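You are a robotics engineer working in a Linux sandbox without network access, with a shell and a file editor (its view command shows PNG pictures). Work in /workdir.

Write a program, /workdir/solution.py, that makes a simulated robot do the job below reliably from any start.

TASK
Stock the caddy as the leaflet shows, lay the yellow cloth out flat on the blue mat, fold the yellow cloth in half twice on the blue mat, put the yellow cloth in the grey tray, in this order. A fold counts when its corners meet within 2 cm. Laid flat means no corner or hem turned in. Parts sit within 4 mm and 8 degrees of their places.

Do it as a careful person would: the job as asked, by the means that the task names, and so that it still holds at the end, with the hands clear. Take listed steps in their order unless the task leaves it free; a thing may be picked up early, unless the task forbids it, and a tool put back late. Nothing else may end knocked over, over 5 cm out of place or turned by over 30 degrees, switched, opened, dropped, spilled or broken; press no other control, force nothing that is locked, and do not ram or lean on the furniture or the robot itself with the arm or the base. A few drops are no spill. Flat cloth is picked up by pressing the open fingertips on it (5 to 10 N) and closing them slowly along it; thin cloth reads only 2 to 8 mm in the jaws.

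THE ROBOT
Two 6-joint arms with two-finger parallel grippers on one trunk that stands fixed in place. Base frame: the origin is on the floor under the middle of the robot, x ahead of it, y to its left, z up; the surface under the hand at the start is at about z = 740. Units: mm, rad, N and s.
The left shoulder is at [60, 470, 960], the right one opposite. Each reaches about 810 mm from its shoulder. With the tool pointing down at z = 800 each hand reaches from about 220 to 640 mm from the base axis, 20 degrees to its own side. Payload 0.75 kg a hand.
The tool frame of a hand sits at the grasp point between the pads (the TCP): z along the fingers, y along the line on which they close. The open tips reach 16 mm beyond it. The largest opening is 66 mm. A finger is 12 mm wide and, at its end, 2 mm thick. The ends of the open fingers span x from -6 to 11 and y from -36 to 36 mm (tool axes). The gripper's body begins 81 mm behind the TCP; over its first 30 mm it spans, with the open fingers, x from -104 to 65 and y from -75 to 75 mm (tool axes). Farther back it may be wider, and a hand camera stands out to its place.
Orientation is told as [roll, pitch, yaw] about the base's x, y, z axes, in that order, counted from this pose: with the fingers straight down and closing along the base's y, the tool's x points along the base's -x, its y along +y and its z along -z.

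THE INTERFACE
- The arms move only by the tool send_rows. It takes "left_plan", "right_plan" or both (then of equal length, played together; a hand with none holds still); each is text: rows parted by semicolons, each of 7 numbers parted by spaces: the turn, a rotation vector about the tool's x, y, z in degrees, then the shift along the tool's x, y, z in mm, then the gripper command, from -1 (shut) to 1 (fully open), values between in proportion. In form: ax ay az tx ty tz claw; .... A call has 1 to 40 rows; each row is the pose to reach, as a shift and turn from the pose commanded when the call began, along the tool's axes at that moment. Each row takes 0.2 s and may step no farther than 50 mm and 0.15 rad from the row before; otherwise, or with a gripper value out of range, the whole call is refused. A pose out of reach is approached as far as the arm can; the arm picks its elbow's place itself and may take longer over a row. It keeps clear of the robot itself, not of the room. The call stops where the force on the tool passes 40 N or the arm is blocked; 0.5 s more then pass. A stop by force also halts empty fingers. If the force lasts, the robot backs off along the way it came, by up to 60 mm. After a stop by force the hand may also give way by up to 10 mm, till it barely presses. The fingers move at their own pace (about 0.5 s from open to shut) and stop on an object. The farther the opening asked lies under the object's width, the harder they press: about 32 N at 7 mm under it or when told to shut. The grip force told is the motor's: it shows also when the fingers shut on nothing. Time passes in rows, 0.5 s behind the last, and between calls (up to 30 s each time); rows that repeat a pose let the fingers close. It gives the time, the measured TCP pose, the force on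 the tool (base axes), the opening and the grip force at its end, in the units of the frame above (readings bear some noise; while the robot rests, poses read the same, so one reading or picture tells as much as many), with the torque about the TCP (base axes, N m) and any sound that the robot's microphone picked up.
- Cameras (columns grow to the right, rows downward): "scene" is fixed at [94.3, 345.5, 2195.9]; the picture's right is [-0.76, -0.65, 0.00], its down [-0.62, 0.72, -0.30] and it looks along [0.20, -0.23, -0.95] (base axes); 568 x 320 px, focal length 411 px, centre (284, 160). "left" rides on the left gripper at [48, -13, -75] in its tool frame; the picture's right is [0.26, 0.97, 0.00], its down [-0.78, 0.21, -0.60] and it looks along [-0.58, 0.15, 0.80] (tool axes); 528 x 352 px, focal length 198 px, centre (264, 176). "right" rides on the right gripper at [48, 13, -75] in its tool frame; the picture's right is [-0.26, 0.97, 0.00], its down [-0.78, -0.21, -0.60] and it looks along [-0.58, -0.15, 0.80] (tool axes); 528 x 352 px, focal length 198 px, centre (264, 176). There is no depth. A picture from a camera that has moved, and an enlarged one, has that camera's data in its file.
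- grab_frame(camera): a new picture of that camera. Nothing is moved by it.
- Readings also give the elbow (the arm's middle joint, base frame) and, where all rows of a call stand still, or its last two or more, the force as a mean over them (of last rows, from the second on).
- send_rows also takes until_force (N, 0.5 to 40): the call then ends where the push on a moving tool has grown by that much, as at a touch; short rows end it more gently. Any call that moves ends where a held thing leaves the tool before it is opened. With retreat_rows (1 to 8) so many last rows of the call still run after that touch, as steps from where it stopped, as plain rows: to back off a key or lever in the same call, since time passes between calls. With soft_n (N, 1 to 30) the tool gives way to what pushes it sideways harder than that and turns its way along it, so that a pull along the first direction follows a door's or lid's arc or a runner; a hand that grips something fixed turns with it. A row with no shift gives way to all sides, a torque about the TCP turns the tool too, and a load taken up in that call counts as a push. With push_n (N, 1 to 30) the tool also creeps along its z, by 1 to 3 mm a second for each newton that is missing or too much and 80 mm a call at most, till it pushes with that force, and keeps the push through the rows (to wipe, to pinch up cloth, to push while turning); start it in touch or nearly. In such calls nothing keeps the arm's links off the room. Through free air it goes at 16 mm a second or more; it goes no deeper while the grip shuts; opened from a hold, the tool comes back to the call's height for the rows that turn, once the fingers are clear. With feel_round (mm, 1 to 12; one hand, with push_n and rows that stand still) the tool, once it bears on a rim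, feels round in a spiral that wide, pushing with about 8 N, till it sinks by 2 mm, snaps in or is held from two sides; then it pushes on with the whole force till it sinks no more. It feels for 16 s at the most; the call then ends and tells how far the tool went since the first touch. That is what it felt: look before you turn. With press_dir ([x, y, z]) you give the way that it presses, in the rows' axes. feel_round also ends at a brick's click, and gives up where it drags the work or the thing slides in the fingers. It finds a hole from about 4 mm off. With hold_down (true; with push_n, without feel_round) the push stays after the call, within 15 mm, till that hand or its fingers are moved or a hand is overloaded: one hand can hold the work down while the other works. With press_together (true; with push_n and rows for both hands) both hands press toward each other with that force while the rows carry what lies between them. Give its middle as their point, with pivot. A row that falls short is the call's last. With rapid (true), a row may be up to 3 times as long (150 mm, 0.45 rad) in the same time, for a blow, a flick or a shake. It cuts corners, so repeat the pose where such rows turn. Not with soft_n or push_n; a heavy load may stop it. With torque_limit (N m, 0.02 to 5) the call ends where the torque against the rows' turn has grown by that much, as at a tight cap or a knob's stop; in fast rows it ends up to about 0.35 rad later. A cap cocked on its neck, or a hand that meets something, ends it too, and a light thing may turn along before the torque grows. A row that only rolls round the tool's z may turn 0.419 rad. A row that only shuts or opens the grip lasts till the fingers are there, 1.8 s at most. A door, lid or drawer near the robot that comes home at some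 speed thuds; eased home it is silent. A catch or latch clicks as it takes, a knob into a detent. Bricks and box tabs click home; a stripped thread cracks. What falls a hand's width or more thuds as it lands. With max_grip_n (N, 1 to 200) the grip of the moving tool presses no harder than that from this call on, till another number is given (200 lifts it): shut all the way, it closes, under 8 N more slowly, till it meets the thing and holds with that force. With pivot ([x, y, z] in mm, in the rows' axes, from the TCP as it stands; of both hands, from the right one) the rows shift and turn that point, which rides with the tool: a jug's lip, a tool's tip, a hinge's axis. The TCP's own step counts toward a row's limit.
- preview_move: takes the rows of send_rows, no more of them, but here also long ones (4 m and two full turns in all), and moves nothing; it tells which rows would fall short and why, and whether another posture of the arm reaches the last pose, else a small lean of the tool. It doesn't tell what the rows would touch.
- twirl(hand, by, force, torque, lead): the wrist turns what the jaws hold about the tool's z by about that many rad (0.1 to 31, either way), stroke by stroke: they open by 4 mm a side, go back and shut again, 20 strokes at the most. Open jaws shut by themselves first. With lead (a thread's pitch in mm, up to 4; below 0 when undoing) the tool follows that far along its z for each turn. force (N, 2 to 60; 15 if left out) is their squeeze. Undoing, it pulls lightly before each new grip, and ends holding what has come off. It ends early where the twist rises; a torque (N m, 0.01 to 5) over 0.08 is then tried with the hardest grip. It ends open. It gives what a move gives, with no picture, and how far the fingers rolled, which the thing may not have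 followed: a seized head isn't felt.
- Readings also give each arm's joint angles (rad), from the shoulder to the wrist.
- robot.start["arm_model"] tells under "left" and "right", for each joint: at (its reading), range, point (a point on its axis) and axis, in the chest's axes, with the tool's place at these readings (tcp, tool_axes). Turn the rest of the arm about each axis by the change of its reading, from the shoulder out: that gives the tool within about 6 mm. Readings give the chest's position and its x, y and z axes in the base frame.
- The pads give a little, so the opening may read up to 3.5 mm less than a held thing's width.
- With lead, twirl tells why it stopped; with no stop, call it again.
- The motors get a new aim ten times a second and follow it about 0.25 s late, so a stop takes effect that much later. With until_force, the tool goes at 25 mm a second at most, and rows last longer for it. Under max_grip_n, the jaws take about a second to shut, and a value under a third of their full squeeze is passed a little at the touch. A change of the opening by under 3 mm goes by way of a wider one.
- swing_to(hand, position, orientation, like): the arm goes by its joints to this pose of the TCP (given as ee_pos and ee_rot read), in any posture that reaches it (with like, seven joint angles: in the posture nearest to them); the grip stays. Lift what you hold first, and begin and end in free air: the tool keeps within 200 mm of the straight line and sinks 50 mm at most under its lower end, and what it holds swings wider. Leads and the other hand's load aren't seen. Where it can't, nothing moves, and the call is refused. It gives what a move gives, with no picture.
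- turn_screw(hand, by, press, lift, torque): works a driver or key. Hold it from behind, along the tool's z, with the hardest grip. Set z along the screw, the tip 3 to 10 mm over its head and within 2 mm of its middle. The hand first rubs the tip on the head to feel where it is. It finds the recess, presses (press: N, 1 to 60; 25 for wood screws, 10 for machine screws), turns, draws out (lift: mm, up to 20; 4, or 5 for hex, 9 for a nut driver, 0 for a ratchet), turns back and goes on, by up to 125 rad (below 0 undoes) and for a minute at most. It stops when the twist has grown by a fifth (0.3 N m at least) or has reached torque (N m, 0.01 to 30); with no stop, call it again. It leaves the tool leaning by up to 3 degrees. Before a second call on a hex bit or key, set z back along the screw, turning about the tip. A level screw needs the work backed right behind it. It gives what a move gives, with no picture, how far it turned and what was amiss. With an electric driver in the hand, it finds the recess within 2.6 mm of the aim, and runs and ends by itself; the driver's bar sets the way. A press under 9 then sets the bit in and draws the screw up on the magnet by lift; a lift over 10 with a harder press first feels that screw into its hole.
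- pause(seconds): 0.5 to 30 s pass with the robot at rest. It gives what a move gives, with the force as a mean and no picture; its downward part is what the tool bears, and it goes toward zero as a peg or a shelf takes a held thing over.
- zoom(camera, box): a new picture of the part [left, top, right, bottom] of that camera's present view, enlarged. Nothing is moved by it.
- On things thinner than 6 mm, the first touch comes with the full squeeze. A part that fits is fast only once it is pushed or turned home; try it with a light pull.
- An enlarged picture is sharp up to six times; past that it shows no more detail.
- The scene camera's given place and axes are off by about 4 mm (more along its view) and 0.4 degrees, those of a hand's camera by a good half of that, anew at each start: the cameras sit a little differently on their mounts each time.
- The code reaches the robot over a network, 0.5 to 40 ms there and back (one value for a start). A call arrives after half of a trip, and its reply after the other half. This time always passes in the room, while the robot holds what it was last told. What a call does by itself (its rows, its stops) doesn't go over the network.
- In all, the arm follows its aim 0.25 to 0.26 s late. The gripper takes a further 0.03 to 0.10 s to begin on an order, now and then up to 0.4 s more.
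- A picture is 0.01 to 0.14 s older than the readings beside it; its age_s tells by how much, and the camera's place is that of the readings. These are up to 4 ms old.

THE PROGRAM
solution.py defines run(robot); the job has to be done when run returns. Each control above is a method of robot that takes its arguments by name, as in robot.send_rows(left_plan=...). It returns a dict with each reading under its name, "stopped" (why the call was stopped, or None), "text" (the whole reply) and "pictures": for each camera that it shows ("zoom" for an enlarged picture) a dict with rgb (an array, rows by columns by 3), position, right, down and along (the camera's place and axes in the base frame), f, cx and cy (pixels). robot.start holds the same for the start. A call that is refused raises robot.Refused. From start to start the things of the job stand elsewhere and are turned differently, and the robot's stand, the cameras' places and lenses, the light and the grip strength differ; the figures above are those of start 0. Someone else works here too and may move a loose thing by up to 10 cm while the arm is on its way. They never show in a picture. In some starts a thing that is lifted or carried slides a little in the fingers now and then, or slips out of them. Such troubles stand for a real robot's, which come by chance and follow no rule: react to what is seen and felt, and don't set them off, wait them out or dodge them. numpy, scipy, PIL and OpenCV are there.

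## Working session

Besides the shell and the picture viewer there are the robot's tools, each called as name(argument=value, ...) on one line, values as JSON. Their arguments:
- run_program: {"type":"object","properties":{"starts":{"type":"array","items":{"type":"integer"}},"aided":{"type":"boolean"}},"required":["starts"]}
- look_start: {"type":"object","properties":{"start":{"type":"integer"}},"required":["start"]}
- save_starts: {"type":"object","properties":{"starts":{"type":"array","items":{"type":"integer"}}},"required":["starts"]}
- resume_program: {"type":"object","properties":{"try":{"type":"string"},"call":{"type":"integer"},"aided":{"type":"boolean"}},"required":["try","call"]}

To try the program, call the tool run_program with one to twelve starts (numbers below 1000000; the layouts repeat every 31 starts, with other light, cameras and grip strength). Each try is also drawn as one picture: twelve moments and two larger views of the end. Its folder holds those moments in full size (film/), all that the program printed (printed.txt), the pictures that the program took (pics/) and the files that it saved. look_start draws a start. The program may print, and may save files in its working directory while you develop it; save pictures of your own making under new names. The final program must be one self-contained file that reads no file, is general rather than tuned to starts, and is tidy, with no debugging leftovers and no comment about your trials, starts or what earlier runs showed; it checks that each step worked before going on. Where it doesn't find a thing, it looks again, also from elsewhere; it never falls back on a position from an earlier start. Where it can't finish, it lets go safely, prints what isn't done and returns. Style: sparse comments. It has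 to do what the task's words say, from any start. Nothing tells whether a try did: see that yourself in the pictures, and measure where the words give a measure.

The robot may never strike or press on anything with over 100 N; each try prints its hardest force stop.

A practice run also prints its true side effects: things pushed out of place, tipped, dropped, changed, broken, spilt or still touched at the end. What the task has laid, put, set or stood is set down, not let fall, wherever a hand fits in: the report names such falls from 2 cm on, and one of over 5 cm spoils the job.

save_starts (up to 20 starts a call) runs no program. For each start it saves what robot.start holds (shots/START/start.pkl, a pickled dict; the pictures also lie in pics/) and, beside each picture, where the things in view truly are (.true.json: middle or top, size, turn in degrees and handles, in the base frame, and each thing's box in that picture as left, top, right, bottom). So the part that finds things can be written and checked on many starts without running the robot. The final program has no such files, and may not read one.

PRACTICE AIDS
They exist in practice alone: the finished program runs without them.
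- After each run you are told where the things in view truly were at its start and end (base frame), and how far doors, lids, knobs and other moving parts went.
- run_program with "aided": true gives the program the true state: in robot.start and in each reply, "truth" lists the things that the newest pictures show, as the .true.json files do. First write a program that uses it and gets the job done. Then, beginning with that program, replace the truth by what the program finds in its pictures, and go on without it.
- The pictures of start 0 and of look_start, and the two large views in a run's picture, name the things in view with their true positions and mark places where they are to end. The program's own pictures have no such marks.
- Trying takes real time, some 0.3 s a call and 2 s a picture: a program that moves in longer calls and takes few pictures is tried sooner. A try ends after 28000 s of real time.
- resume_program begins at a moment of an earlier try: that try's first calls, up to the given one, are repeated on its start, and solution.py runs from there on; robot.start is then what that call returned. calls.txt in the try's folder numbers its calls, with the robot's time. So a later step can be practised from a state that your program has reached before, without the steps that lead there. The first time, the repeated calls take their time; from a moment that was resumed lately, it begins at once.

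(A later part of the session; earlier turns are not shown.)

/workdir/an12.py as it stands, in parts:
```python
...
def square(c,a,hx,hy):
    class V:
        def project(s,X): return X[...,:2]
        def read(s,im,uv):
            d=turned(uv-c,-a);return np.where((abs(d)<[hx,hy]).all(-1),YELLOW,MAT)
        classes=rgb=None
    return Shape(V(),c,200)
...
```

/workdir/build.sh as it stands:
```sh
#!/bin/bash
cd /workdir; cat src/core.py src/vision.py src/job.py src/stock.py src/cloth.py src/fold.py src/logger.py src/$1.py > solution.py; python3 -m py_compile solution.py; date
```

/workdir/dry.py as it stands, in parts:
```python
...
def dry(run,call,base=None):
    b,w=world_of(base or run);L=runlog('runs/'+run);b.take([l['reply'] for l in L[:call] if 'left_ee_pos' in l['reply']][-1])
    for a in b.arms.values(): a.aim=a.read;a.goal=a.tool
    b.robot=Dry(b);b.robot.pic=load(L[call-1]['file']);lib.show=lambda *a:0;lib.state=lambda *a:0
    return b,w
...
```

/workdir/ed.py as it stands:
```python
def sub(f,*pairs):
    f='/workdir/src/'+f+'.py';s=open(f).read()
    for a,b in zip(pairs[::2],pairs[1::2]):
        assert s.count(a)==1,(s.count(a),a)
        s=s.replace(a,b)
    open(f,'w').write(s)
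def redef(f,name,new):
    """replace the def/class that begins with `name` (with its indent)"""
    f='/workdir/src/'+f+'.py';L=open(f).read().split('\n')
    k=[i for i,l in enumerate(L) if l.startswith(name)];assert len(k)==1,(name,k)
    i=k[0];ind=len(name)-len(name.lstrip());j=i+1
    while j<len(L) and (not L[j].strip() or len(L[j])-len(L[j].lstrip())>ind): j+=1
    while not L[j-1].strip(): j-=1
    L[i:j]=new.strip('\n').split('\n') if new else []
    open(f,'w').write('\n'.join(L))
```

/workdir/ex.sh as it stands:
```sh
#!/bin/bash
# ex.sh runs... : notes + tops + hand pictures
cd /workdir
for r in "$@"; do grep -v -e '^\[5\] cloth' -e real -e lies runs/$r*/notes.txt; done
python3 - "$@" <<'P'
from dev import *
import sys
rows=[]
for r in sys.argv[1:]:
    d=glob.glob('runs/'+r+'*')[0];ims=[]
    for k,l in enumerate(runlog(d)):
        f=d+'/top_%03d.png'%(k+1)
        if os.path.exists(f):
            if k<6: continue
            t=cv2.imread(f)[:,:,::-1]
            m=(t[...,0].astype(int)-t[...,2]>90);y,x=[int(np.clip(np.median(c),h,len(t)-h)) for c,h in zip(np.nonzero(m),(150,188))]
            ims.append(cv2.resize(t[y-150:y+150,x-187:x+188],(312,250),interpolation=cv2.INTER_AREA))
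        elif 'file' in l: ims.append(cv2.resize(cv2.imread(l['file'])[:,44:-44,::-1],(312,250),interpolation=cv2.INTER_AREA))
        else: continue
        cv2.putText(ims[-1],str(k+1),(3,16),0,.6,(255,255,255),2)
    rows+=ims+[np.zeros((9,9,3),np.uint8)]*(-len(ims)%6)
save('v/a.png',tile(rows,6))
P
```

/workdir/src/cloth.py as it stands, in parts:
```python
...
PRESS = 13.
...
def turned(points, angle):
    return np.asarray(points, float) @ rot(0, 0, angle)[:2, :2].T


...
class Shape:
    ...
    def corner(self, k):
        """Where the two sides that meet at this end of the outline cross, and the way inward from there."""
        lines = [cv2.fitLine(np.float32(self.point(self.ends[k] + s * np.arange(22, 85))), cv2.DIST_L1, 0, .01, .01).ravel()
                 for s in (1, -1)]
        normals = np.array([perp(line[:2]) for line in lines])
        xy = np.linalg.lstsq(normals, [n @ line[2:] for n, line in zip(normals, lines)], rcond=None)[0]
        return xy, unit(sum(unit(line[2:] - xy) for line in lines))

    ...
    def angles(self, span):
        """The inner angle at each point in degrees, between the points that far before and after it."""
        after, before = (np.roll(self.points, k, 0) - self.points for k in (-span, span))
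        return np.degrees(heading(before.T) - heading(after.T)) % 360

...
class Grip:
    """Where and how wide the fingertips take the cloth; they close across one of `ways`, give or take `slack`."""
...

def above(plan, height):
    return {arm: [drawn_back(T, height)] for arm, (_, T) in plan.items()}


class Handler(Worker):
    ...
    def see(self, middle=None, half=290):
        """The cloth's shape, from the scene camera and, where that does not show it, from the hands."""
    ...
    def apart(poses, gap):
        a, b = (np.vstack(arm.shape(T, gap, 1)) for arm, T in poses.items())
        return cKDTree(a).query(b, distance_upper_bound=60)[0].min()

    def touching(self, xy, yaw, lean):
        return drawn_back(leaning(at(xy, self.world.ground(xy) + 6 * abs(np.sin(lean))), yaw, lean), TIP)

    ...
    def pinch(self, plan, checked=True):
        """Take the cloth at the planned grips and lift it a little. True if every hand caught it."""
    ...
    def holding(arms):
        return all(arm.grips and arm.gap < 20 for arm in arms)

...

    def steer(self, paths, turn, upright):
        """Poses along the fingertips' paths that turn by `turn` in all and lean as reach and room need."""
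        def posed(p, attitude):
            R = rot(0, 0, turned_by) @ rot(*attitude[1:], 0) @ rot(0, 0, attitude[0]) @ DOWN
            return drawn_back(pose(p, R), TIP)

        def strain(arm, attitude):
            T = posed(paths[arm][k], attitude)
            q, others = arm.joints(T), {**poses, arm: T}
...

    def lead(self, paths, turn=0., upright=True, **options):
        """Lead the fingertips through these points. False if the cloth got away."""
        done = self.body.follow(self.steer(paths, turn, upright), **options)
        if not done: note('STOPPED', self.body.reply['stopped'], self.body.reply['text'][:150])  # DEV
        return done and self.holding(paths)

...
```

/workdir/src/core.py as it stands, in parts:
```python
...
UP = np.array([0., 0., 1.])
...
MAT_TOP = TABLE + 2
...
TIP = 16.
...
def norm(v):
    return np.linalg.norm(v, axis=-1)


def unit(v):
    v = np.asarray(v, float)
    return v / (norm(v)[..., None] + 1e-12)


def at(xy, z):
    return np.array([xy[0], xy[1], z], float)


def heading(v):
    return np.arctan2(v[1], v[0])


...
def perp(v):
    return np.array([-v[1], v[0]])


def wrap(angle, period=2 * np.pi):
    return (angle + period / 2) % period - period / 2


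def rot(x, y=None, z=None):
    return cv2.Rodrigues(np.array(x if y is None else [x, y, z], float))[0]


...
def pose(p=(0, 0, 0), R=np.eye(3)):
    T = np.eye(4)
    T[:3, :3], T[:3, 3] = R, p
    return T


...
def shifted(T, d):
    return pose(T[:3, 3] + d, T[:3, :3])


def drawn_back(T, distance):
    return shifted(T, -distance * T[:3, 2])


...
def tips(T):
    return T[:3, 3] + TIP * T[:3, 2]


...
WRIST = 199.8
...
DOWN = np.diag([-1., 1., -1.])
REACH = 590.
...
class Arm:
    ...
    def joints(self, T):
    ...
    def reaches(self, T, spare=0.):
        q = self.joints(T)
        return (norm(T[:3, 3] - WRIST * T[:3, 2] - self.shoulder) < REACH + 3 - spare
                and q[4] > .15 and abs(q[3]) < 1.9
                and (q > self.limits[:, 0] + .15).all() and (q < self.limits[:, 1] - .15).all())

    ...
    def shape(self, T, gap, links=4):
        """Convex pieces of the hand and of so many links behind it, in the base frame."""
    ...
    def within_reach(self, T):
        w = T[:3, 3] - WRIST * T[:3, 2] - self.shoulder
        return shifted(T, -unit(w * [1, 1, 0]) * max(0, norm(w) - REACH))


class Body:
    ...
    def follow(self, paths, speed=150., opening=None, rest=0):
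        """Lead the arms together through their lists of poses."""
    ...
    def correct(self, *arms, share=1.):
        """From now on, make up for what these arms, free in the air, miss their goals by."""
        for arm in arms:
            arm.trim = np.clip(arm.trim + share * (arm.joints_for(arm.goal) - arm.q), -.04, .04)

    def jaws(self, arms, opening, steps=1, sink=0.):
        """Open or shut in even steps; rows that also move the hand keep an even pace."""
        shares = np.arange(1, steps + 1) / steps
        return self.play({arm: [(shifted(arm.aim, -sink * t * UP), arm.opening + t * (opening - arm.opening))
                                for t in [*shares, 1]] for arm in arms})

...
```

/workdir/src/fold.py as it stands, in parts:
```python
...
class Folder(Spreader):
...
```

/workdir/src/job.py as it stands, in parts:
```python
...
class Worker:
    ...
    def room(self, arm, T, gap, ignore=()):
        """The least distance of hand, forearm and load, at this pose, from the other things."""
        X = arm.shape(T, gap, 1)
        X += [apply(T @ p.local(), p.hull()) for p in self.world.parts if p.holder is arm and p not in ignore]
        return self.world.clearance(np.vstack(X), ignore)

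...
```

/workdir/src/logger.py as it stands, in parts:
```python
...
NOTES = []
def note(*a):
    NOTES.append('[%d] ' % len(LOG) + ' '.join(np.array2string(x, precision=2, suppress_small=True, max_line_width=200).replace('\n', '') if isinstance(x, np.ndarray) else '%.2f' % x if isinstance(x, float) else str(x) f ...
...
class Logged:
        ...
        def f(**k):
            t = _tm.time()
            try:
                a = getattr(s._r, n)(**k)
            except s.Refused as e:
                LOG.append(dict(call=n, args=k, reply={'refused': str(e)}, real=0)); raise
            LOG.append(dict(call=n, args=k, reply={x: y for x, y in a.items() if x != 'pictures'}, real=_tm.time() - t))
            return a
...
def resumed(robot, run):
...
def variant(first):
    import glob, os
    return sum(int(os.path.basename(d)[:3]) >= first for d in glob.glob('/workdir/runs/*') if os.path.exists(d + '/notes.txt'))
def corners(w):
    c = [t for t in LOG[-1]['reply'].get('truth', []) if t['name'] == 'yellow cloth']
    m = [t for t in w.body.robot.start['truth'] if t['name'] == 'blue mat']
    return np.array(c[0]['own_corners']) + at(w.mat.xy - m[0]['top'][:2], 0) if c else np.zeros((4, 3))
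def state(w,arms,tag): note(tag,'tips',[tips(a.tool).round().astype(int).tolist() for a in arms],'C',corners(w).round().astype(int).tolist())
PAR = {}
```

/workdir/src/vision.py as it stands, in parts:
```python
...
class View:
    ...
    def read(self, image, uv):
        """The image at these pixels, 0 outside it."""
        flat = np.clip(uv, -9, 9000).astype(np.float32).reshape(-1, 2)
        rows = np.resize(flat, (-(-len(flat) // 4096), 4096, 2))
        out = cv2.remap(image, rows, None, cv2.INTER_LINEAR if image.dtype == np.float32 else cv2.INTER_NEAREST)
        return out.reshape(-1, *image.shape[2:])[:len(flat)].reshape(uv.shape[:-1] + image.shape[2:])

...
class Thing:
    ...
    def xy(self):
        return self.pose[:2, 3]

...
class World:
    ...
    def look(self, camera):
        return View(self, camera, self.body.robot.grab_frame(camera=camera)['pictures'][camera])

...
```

View /workdir/v/a.png

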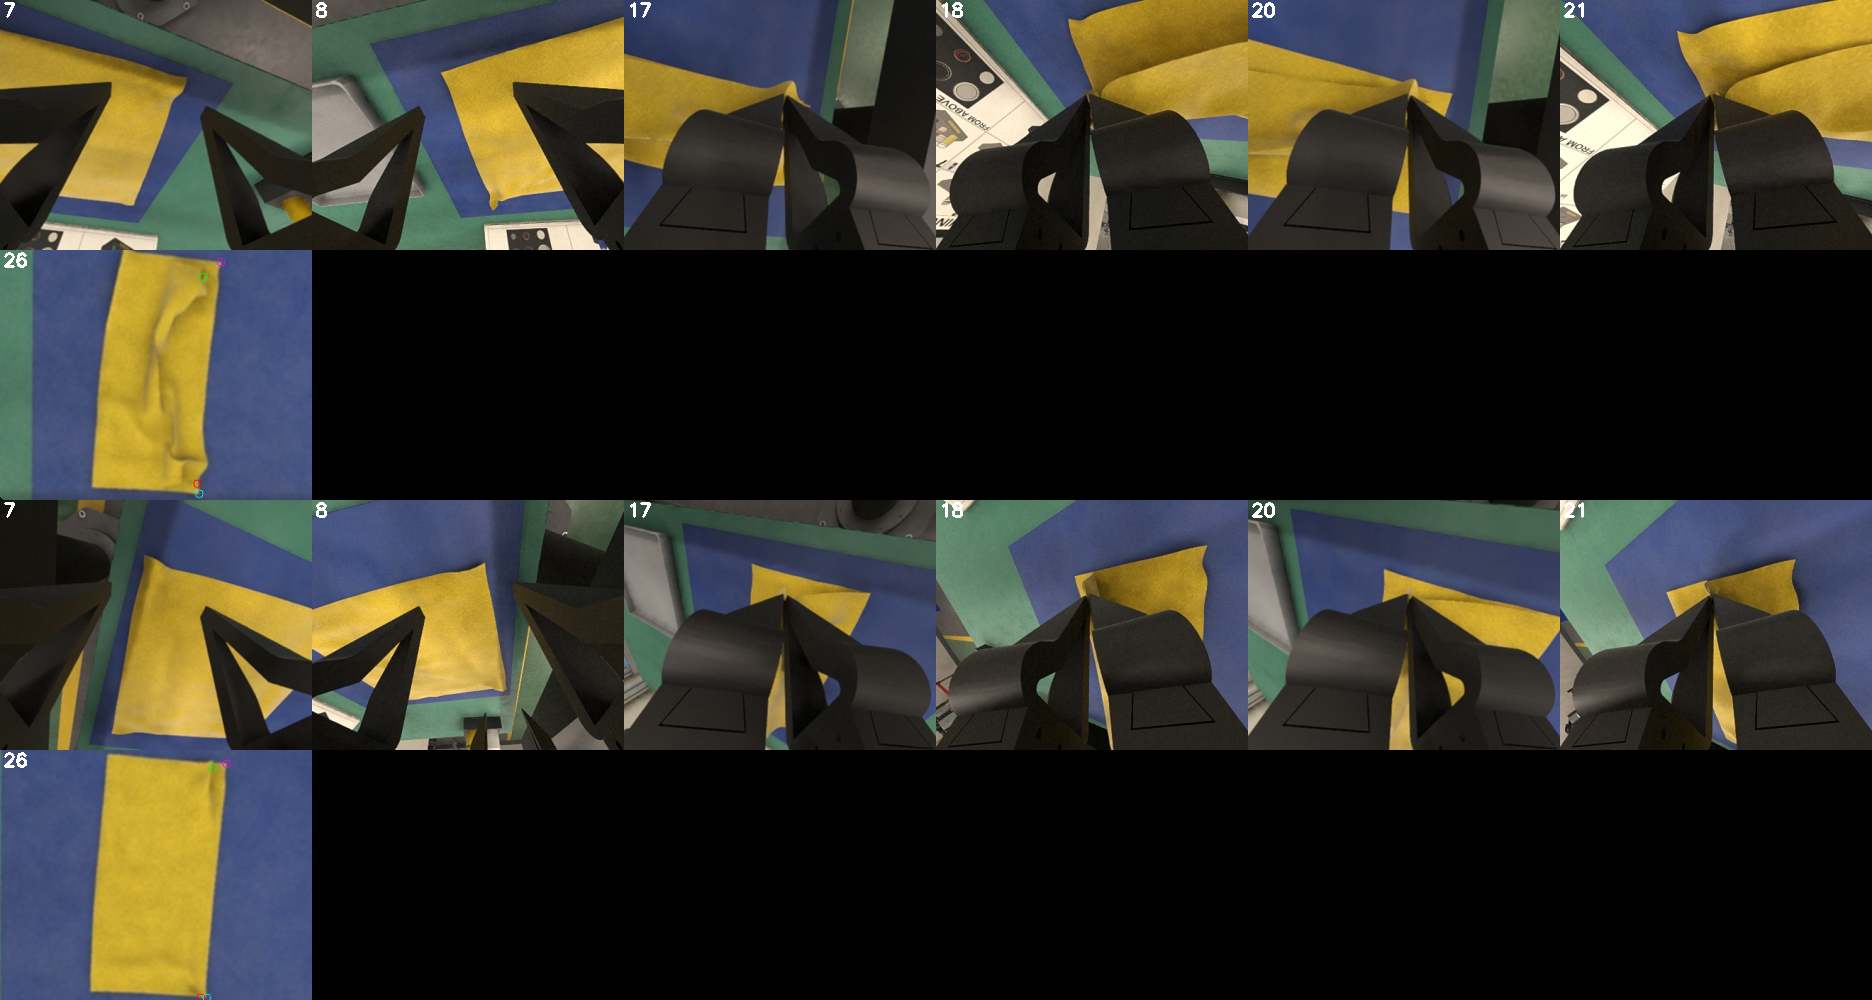

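```bash
cd /workdir
python3 - <<'P'
from ed import *
redef('cloth','    def steer(self','''
    def steer(self, paths, wanted):
        """Poses along the fingertips' paths, as near to the wanted attitudes as reach and room allow."""
        def strain(arm, off):
            T = posed(paths[arm][k], wanted[arm][k] + off)
            q, others = arm.joints(T), {**poses, arm: T}
            excess = [(norm(drawn_back(T, WRIST)[:3, 3] - arm.shoulder) - REACH + 8) / 2, 20 * (.5 - q[4]),
                      20 * (q[4] - 1.9), 20 * (abs(q[3]) - 1.3), 20 * (abs(q[5]) - 2.8), (22 - self.room(arm, T, 20)) / 3,
                      (MAT_TOP + 16 - np.vstack(arm.shape(T, 20, 0)[2:])[:, 2].min()) / 3,
                      (30 - self.apart(others, 20)) / 4 if len(paths) > 1 else 0]
            return np.square(np.maximum(excess, 0)).sum() + 4 * norm(off) ** 2 + 8 * norm(off - before[arm]) ** 2

        offs, ways = {}, {arm: [] for arm in paths}
        for arm in paths:
            offs[arm] = wrap(attitude(arm.goal) - wanted[arm][0])
        for k in range(len(next(iter(paths.values())))):
            before = dict(offs)
            poses = {arm: posed(paths[arm][k], wanted[arm][k] + offs[arm]) for arm in paths}
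            for step, arm in itertools.product((.24, .16, .1, .06, .03), paths):
                offs[arm] = min(offs[arm] + step * np.r_[np.zeros((1, 3)), np.eye(3), -np.eye(3)],
                                key=lambda off: strain(arm, off))
                poses[arm] = posed(paths[arm][k], wanted[arm][k] + offs[arm])
            for arm in paths:
                ways[arm].append(arm.within_reach(poses[arm]))
        note('steer room', [int(min(self.room(a, T, 20) for T in w)) for a, w in ways.items()], 'apart', min(self.apart(dict(zip(ways, Ts)), 20) for Ts in zip(*ways.values())) if len(ways) > 1 else '', 'short', [int(max(norm(tips(T) - p) for T, p in zip(w, paths[a]))) for a, w in ways.items()], 'end', [np.degrees(a).astype(int).tolist() for a in offs.values()])
        return ways
''')
redef('cloth','    def lead(self','''
    def lead(self, paths, turn=0., upright=True, wanted=None, **options):
        """Lead the fingertips through these points, turning by `turn` in all. False if the cloth got away."""
        wanted = wanted or {arm: [attitude(arm.goal, turn * (k + 1) / len(path)) * [1, not upright, not upright]
                                  for k in range(len(path))] for arm, path in paths.items()}
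        done = self.body.follow(self.steer(paths, wanted), **options)
        if not done: note('STOPPED', self.body.reply['stopped'], self.body.reply['text'][:150])  # DEV
        return done and self.holding(paths)
''')
sub('cloth','''def above(plan''','''def attitude(T, turn=0.):
    """The tool's yaw and its lean as a level rotation vector, after a further turn about the upright."""
    lean = unit(np.cross(-UP, T[:3, 2])) * np.arccos(np.clip(-T[2, 2], -1, 1))
    return np.array([heading(rot(-lean) @ T[:3, 1]) - np.pi / 2 + turn, *turned(lean[:2], turn)])


def posed(fingertips, angles):
    return drawn_back(pose(fingertips, rot(*angles[1:], 0) @ rot(0, 0, angles[0]) @ DOWN), TIP)


def above(plan''')
P
cat > src/exp12.py <<'P'
def rep(w,tag):
    C=corners(w);D=norm(C[:,None]-C)[np.triu_indices(4,1)];note('=====',tag,np.sort(D).round())
def over2(f,s):
    b,w=f.body,f.world
    k=min(range(4),key=lambda k:PAR['from']*(s.quad[k]+s.quad[k-1])[0]+9*s.sides[k-1])
    ks=[(k-1,k-2),(k,k-3)][::PAR['from']]
    e0=[s.corner(i)[0] for i,j in ks];e1=[s.corner(j)[0] for i,j in ks]
    way=unit(np.mean(e1,0)-np.mean(e0,0));L=norm(np.mean(e1,0)-np.mean(e0,0));left=perp(way)*PAR['from']
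    deep=PAR['deep'];plan={};wings={};sides=dict(zip(f.arms,(left,-left)))
    for a,e,wing,fl in zip(f.arms,e0,(12,22),PAR['flip']):
        g=Grip(s,e+deep*way-wing*sides[a],[-sides[a]],30);wings[a]=wing
        plan[a]=g,f.touching(g.xy,heading(-sides[a]*fl),PAR['lean']*fl)
    note('plan2',[(a.reaches(T),int(f.room(a,T,30)),g.xy.round().tolist(),a.joints(T)[3:].round(1).tolist()) for a,(g,T) in plan.items()],f.apart({a:T for a,(g,T) in plan.items()},30))
    if not f.pinch(plan,False): return
    state(w,plan,'up')
    p0={a:tips(a.goal)[:2] for a in plan};p1={a:e-wings[a]*sides[a]-(PAR['flap']+15+PAR['drag'])*way for a,e in zip(f.arms,e1)}
    r=L/2-deep-15+PAR['high'];A0={a:attitude(a.goal) for a in plan}
    def want(a,t):
        A=A0[a]+[PAR['roll']*t*-np.sign(perp(way)@sides[a]),0,0]
        R=rot(at(perp(way),0)*PAR['pitch']*t)@posed(0*UP,A)[:3,:3]
        return A+wrap(attitude(pose(R=R))-A)
    def go(track,**k):
        return f.lead({a:[at(p0[a]+(p1[a]-p0[a])*u,MAT_TOP+z) for u,z,t in track] for a in plan},wanted={a:[want(a,t) for u,z,t in track] for a in plan},**k)
    D=norm(p1[b.left]-p0[b.left]);uc=1-r/D
    go([(.1*uc,.3*r,.05),(.25*uc,.5*r,.15),(.45*uc,.7*r,.3),(.7*uc,.88*r,.45),(uc,r,.6)],speed=100);state(w,plan,'apex');[w.look(a.side) for a in plan]
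    b.correct(*plan,share=.6)
    go([(1-.7*r/D,.88*r,.75),(1-.42*r/D,.68*r,.9),(1-.18*r/D,.42*r,1),(1,PAR['z'],1)],speed=80,rest=1);state(w,plan,'end');[w.look(a.side) for a in plan]
    b.jaws(plan,PAR['open'],3,sink=-1);state(w,plan,'open')
    b.follow({a:[shifted(drawn_back(a.goal,50),at(way*10,0))] for a in plan},speed=80);state(w,plan,'away');w.look('right')
BASE={'from':1,'deep':22,'lean':.4,'flip':(1,1),'flap':0,'drag':0,'high':10,'roll':0,'pitch':0,'z':12,'open':30}
VAR=[dict(pitch=.3),dict(roll=np.pi,lean=.6,flap=10),dict(roll=-np.pi,lean=.6,flap=10),dict(pitch=.7,drag=80,flap=5,z=18)]
@logged
def run(robot):
    PAR.update(BASE);PAR.update(VAR[variant(43)]);note(VAR[variant(43)])
    b,w,alt=resumed(robot,'032_start45');f=Folder(b,w)
    s=f.see();over2(f,s);s=f.see();rep(w,'fold2')
P
./build.sh exp12
cat > t.py <<'P'
from dry import *
exec(open('src/exp12.py').read())
for v in VAR:
    b,w=dry('042_start45',26,'032_start45');f=Folder(b,w);state=lambda *a:0;PAR.update(BASE);PAR.update(v);NOTES.clear()
    s=f.see();over2(f,s);print(v,*[n for n in NOTES if 'steer' in n or 'plan' in n],[a.q[3:] for a in f.arms],sep='\n')
P
python3 t.py
```

```text
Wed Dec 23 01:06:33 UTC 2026
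{'pitch': 0.3}
[0] plan2 [(np.True_, 40, [292.0, 34.0], [-0.6, 0.5, 1.2]), (np.True_, 29, [288.0, -69.0], [0.6, 0.3, -1.1])] 5.44
[0] steer room [59, 49] apart 30.02 short [0, 0] end [[0, -6, 0], [0, 3, 2]]
[0] steer room [60, 60] apart 32.44 short [0, 0] end [[0, -15, -19], [0, 1, -3]]
[array([-0.59,  0.94,  1.41]), array([ 0.52,  1.35, -1.12])]
{'roll': 3.141592653589793, 'lean': 0.6, 'flap': 10}
[0] plan2 [(np.True_, 42, [292.0, 34.0], [-1.2, 0.4, 1.8]), (np.True_, 27, [288.0, -69.0], [1.6, 0.3, -2.1])] inf
[0] steer room [53, 53] apart 47.79 short [0, 0] end [[2, -9, 0], [-2, -12, 2]]
[0] steer room [60, 50] apart inf short [0, 0] end [[4, -1, 0], [-11, -3, -3]]
[array([-0.56,  1.08, -1.83]), array([0.65, 0.72, 1.9 ])]
{'roll': -3.141592653589793, 'lean': 0.6, 'flap': 10}
[0] plan2 [(np.True_, 42, [292.0, 34.0], [-1.2, 0.4, 1.8]), (np.True_, 27, [288.0, -69.0], [1.6, 0.3, -2.1])] inf
[0] steer room [55, 51] apart 48.74 short [0, 0] end [[-2, 2, 0], [2, 0, 1]]
[0] steer room [60, 49] apart inf short [0, 0] end [[-5, -2, 0], [5, 0, 1]]
[array([-0.59,  1.06, -1.62]), array([0.73, 0.83, 1.55])]
{'pitch': 0.7, 'drag': 80, 'flap': 5, 'z': 18}
[0] plan2 [(np.True_, 40, [292.0, 34.0], [-0.6, 0.5, 1.2]), (np.True_, 29, [288.0, -69.0], [0.6, 0.3, -1.1])] 5.44
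[0] steer room [50, 41] apart 32.32 short [0, 0] end [[0, -12, 1], [0, 0, 0]]
[0] steer room [60, 60] apart 30.19 short [0, 0] end [[-1, -10, -16], [1, -1, -1]]
[array([-0.62,  1.47,  1.12]), array([ 0.71,  1.75, -0.92])]
```

```bash
cd /workdir && python3 - <<'P'
import re
s=open('src/exp12.py').read()
s=re.sub(r'VAR=.*','VAR=[dict(pitch=.3,flip=(-1,-1),lean=.3),dict(roll=-np.pi,lean=.5,flap=10),dict(pitch=.7,drag=80,flap=5,z=18,flip=(-1,-1),lean=.3)]',s)
open('src/exp12.py','w').write(s)
P
./build.sh exp12; python3 t.py | grep plan2
```

```text
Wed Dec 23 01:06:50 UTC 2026
[0] plan2 [(np.True_, 39, [292.0, 34.0], [-0.3, 0.6, -2.2]), (np.True_, 30, [288.0, -69.0], [0.3, 0.4, 2.4])] 30.22
[0] plan2 [(np.True_, 41, [292.0, 34.0], [-0.9, 0.4, 1.5]), (np.True_, 28, [288.0, -69.0], [1.1, 0.3, -1.5])] 33.49
[0] plan2 [(np.True_, 39, [292.0, 34.0], [-0.3, 0.6, -2.2]), (np.True_, 30, [288.0, -69.0], [0.3, 0.4, 2.4])] 30.22
```

resume_program(try="042_start45", call=302, aided=true)

```text
start 45: the program ran to its end; ended at 483 s after 16 calls; force stops 0; side effects: none; picture: runs/043_start45/film.png
truly, at the start (base frame, mm): cleaning caddy middle [335.0, 417.0, 757.0], turned 80.0 degrees; alcohol dispenser middle [383.0, 232.0, 789.0], turned -150.0 degrees; flux remover can middle [557.0, 330.0, 802.0], turned -53.0 degrees; lacquer bottle middle [452.0, 410.0, 786.0], turned -99.0 degrees; swab tube middle [566.0, 34.0, 794.0], turned 178.0 degrees; flux bottle middle [463.0, 266.0, 790.0], turned -80.0 degrees; solder tube middle [603.0, 207.0, 780.0], turned -58.0 degrees; yellow cloth middle [613.0, -384.0, 758.0], its own corners [[575.0, -414.0, 741.0], [633.0, -459.0, 743.0], [700.0, -308.0, 741.0], [555.0, -353.0, 746.0]], 27%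 lying open; blue mat top [425.0, -40.0, 742.0], turned -90.0 degrees; clean tray top [358.0, -375.0, 744.0], turned -90.0 degrees; grey tray middle [358.0, -375.0, 750.0], turned -90.0 degrees
truly, at the end (base frame, mm): cleaning caddy middle [335.0, 417.0, 757.0], turned 80.0 degrees; alcohol dispenser middle [299.0, 361.0, 794.0], turned -137.0 degrees; flux remover can middle [310.0, 429.0, 807.0], turned -107.0 degrees; lacquer bottle middle [318.0, 486.0, 791.0], turned 169.0 degrees; swab tube middle [360.0, 351.0, 797.0], turned 64.0 degrees; flux bottle middle [371.0, 417.0, 795.0], turned -62.0 degrees; solder tube middle [382.0, 476.0, 785.0], turned -45.0 degrees; yellow cloth middle [397.0, -31.0, 744.0], its own corners [[273.0, -93.0, 747.0], [526.0, -94.0, 745.0], [534.0, -109.0, 743.0], [259.0, -92.0, 746.0]], 50% lying open; blue mat top [425.0, -40.0, 742.0], turned -90.0 degrees; clean tray top [358.0, -375.0, 744.0], turned -90.0 degrees; grey tray middle [358.0, -375.0, 750.0], turned -90.0 degrees
```

resume_program(try="042_start45", call=302, aided=true)

```text
start 45: the program ran to its end; ended at 496 s after 22 calls; force stops 0; side effects: none; picture: runs/044_start45/film.png
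truly, at the start (base frame, mm): cleaning caddy middle [335.0, 417.0, 757.0], turned 80.0 degrees; alcohol dispenser middle [383.0, 232.0, 789.0], turned -150.0 degrees; flux remover can middle [557.0, 330.0, 802.0], turned -53.0 degrees; lacquer bottle middle [452.0, 410.0, 786.0], turned -99.0 degrees; swab tube middle [566.0, 34.0, 794.0], turned 178.0 degrees; flux bottle middle [463.0, 266.0, 790.0], turned -80.0 degrees; solder tube middle [603.0, 207.0, 780.0], turned -58.0 degrees; yellow cloth middle [613.0, -384.0, 758.0], its own corners [[575.0, -414.0, 741.0], [633.0, -459.0, 743.0], [700.0, -308.0, 741.0], [555.0, -353.0, 746.0]], 27% lying open; blue mat top [425.0, -40.0, 742.0], turned -90.0 degrees; clean tray top [358.0, -375.0, 744.0], turned -90.0 degrees; grey tray middle [358.0, -375.0, 750.0], turned -90.0 degrees
truly, at the end (base frame, mm): cleaning caddy middle [335.0, 417.0, 757.0], turned 80.0 degrees; alcohol dispenser middle [299.0, 361.0, 794.0], turned -137.0 degrees; flux remover can middle [310.0, 429.0, 807.0], turned -107.0 degrees; lacquer bottle middle [318.0, 486.0, 791.0], turned 169.0 degrees; swab tube middle [360.0, 351.0, 797.0], turned 64.0 degrees; flux bottle middle [371.0, 417.0, 795.0], turned -62.0 degrees; solder tube middle [382.0, 476.0, 785.0], turned -45.0 degrees; yellow cloth middle [482.0, -50.0, 749.0], its own corners [[528.0, -83.0, 783.0], [539.0, -110.0, 744.0], [545.0, -124.0, 743.0], [418.0, -16.0, 790.0]], 26% lying open; blue mat top [425.0, -40.0, 742.0], turned -90.0 degrees; clean tray top [358.0, -375.0, 744.0], turned -90.0 degrees; grey tray middle [358.0, -375.0, 750.0], turned -90.0 degrees
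```

resume_program(try="042_start45", call=302, aided=true)

```text
start 45: the program ran to its end; ended at 490 s after 22 calls; force stops 0; side effects: none; picture: runs/045_start45/film.png
truly, at the start (base frame, mm): cleaning caddy middle [335.0, 417.0, 757.0], turned 80.0 degrees; alcohol dispenser middle [383.0, 232.0, 789.0], turned -150.0 degrees; flux remover can middle [557.0, 330.0, 802.0], turned -53.0 degrees; lacquer bottle middle [452.0, 410.0, 786.0], turned -99.0 degrees; swab tube middle [566.0, 34.0, 794.0], turned 178.0 degrees; flux bottle middle [463.0, 266.0, 790.0], turned -80.0 degrees; solder tube middle [603.0, 207.0, 780.0], turned -58.0 degrees; yellow cloth middle [613.0, -384.0, 758.0], its own corners [[575.0, -414.0, 741.0], [633.0, -459.0, 743.0], [700.0, -308.0, 741.0], [555.0, -353.0, 746.0]], 27% lying open; blue mat top [425.0, -40.0, 742.0], turned -90.0 degrees; clean tray top [358.0, -375.0, 744.0], turned -90.0 degrees; grey tray middle [358.0, -375.0, 750.0], turned -90.0 degrees
truly, at the end (base frame, mm): cleaning caddy middle [335.0, 417.0, 757.0], turned 80.0 degrees; alcohol dispenser middle [299.0, 361.0, 794.0], turned -137.0 degrees; flux remover can middle [310.0, 429.0, 807.0], turned -107.0 degrees; lacquer bottle middle [318.0, 486.0, 791.0], turned 169.0 degrees; swab tube middle [360.0, 351.0, 797.0], turned 64.0 degrees; flux bottle middle [371.0, 417.0, 795.0], turned -62.0 degrees; solder tube middle [382.0, 476.0, 785.0], turned -45.0 degrees; yellow cloth middle [431.0, -27.0, 748.0], its own corners [[451.0, -92.0, 773.0], [525.0, -89.0, 745.0], [533.0, -105.0, 743.0], [298.0, 3.0, 754.0]], 35% lying open; blue mat top [425.0, -40.0, 742.0], turned -90.0 degrees; clean tray top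 [358.0, -375.0, 744.0], turned -90.0 degrees; grey tray middle [358.0, -375.0, 750.0], turned -90.0 degrees
```

```bash
cd /workdir; ./ex.sh 043 044 045 | grep -v -e steer -e unmoved -e site -e ' aim ' -e plan2 | cut -c1-200
```

```text
[0] {'pitch': 0.3, 'flip': (-1, -1), 'lean': 0.3}
[9] press left [ 1.55 -0.71  3.34] 18.70 30
[9] press right [ 0.19 -0.22  0.49] 11.10 30
[10] nipped [1.6, 2.0] [[-1.0, -4.0, 3.0], [1.0, 2.0, 0.0]]
[11] MISSED [0.0, 2.0]
[16] cloth [[ 269  -92  747] [ 522  -93  745] [ 530 -108  743] [ 255  -91  746]] 0.50 758.00 area 197.23 [ 14 253  17 275]
[16] ===== fold2 [ 14.  17. 253. 262. 267. 276.]
[0] {'roll': -3.141592653589793, 'lean': 0.5, 'flap': 10}
[9] press left [ 2.59 -1.33  5.14] 18.30 30
[9] press right [2.65 1.5  2.86] 16.80 30
[10] nipped [1.6, 2.0] [[1.0, -3.0, 5.0], [5.0, 1.0, 3.0]]
[11] up tips [[292, 30, 770], [288, -68, 767]] C [[278, -79, 751], [526, -91, 744], [532, -111, 743], [251, -79, 745]]
[12] apex tips [[412, 23, 855], [405, -78, 855]] C [[393, -64, 858], [524, -93, 744], [530, -112, 743], [317, 9, 755]]
[15] end tips [[526, 12, 754], [516, -86, 754]] C [[519, -65, 761], [538, -102, 744], [543, -118, 743], [410, -12, 789]]
[18] open tips [[533, 20, 751], [523, -95, 753]] C [[522, -61, 762], [537, -109, 744], [542, -123, 743], [414, -16, 790]]
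[19] away tips [[541, 44, 794], [528, -122, 794]] C [[524, -84, 783], [535, -110, 744], [541, -124, 743], [414, -16, 790]]
[22] cloth [[ 524  -82  783] [ 535 -109  744] [ 541 -123  743] [ 414  -15  790]] 0.26 790.00 area 140.67 [128  48  15 173]
[22] ===== fold2 [ 15.  49.  60. 129. 160. 173.]
[0] {'pitch': 0.7, 'drag': 80, 'flap': 5, 'z': 18, 'flip': (-1, -1), 'lean': 0.3}
[9] press left [ 2.12 -1.28  3.33] 15.80 30
[9] press right [ 0.03 -0.34  0.18] 13.70 30
[10] nipped [2.7, 5.1] [[-0.0, -4.0, 3.0], [1.0, 1.0, 0.0]]
[11] up tips [[291, 31, 765], [288, -64, 766]] C [[274, -80, 776], [523, -90, 745], [531, -105, 743], [252, -89, 745]]
[12] apex tips [[337, 27, 853], [332, -71, 855]] C [[322, -87, 869], [521, -89, 745], [529, -105, 743], [261, -29, 744]]
[15] end tips [[449, 18, 761], [440, -80, 759]] C [[433, -98, 771], [521, -89, 745], [529, -105, 743], [296, 1, 760]]
[18] open tips [[456, 27, 758], [448, -88, 758]] C [[431, -93, 770], [521, -89, 745], [529, -105, 743], [294, 3, 754]]
[19] away tips [[486, 50, 801], [480, -112, 795]] C [[447, -92, 773], [521, -89, 745], [529, -105, 743], [294, 3, 754]]
[22] cloth [[ 447  -91  773] [ 521  -88  745] [ 529 -104  743] [ 294    3  754]] 0.35 781.00 area 165.81 [181  79  18 258]
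[22] ===== fold2 [ 18.  79.  88. 181. 245. 259.]
```

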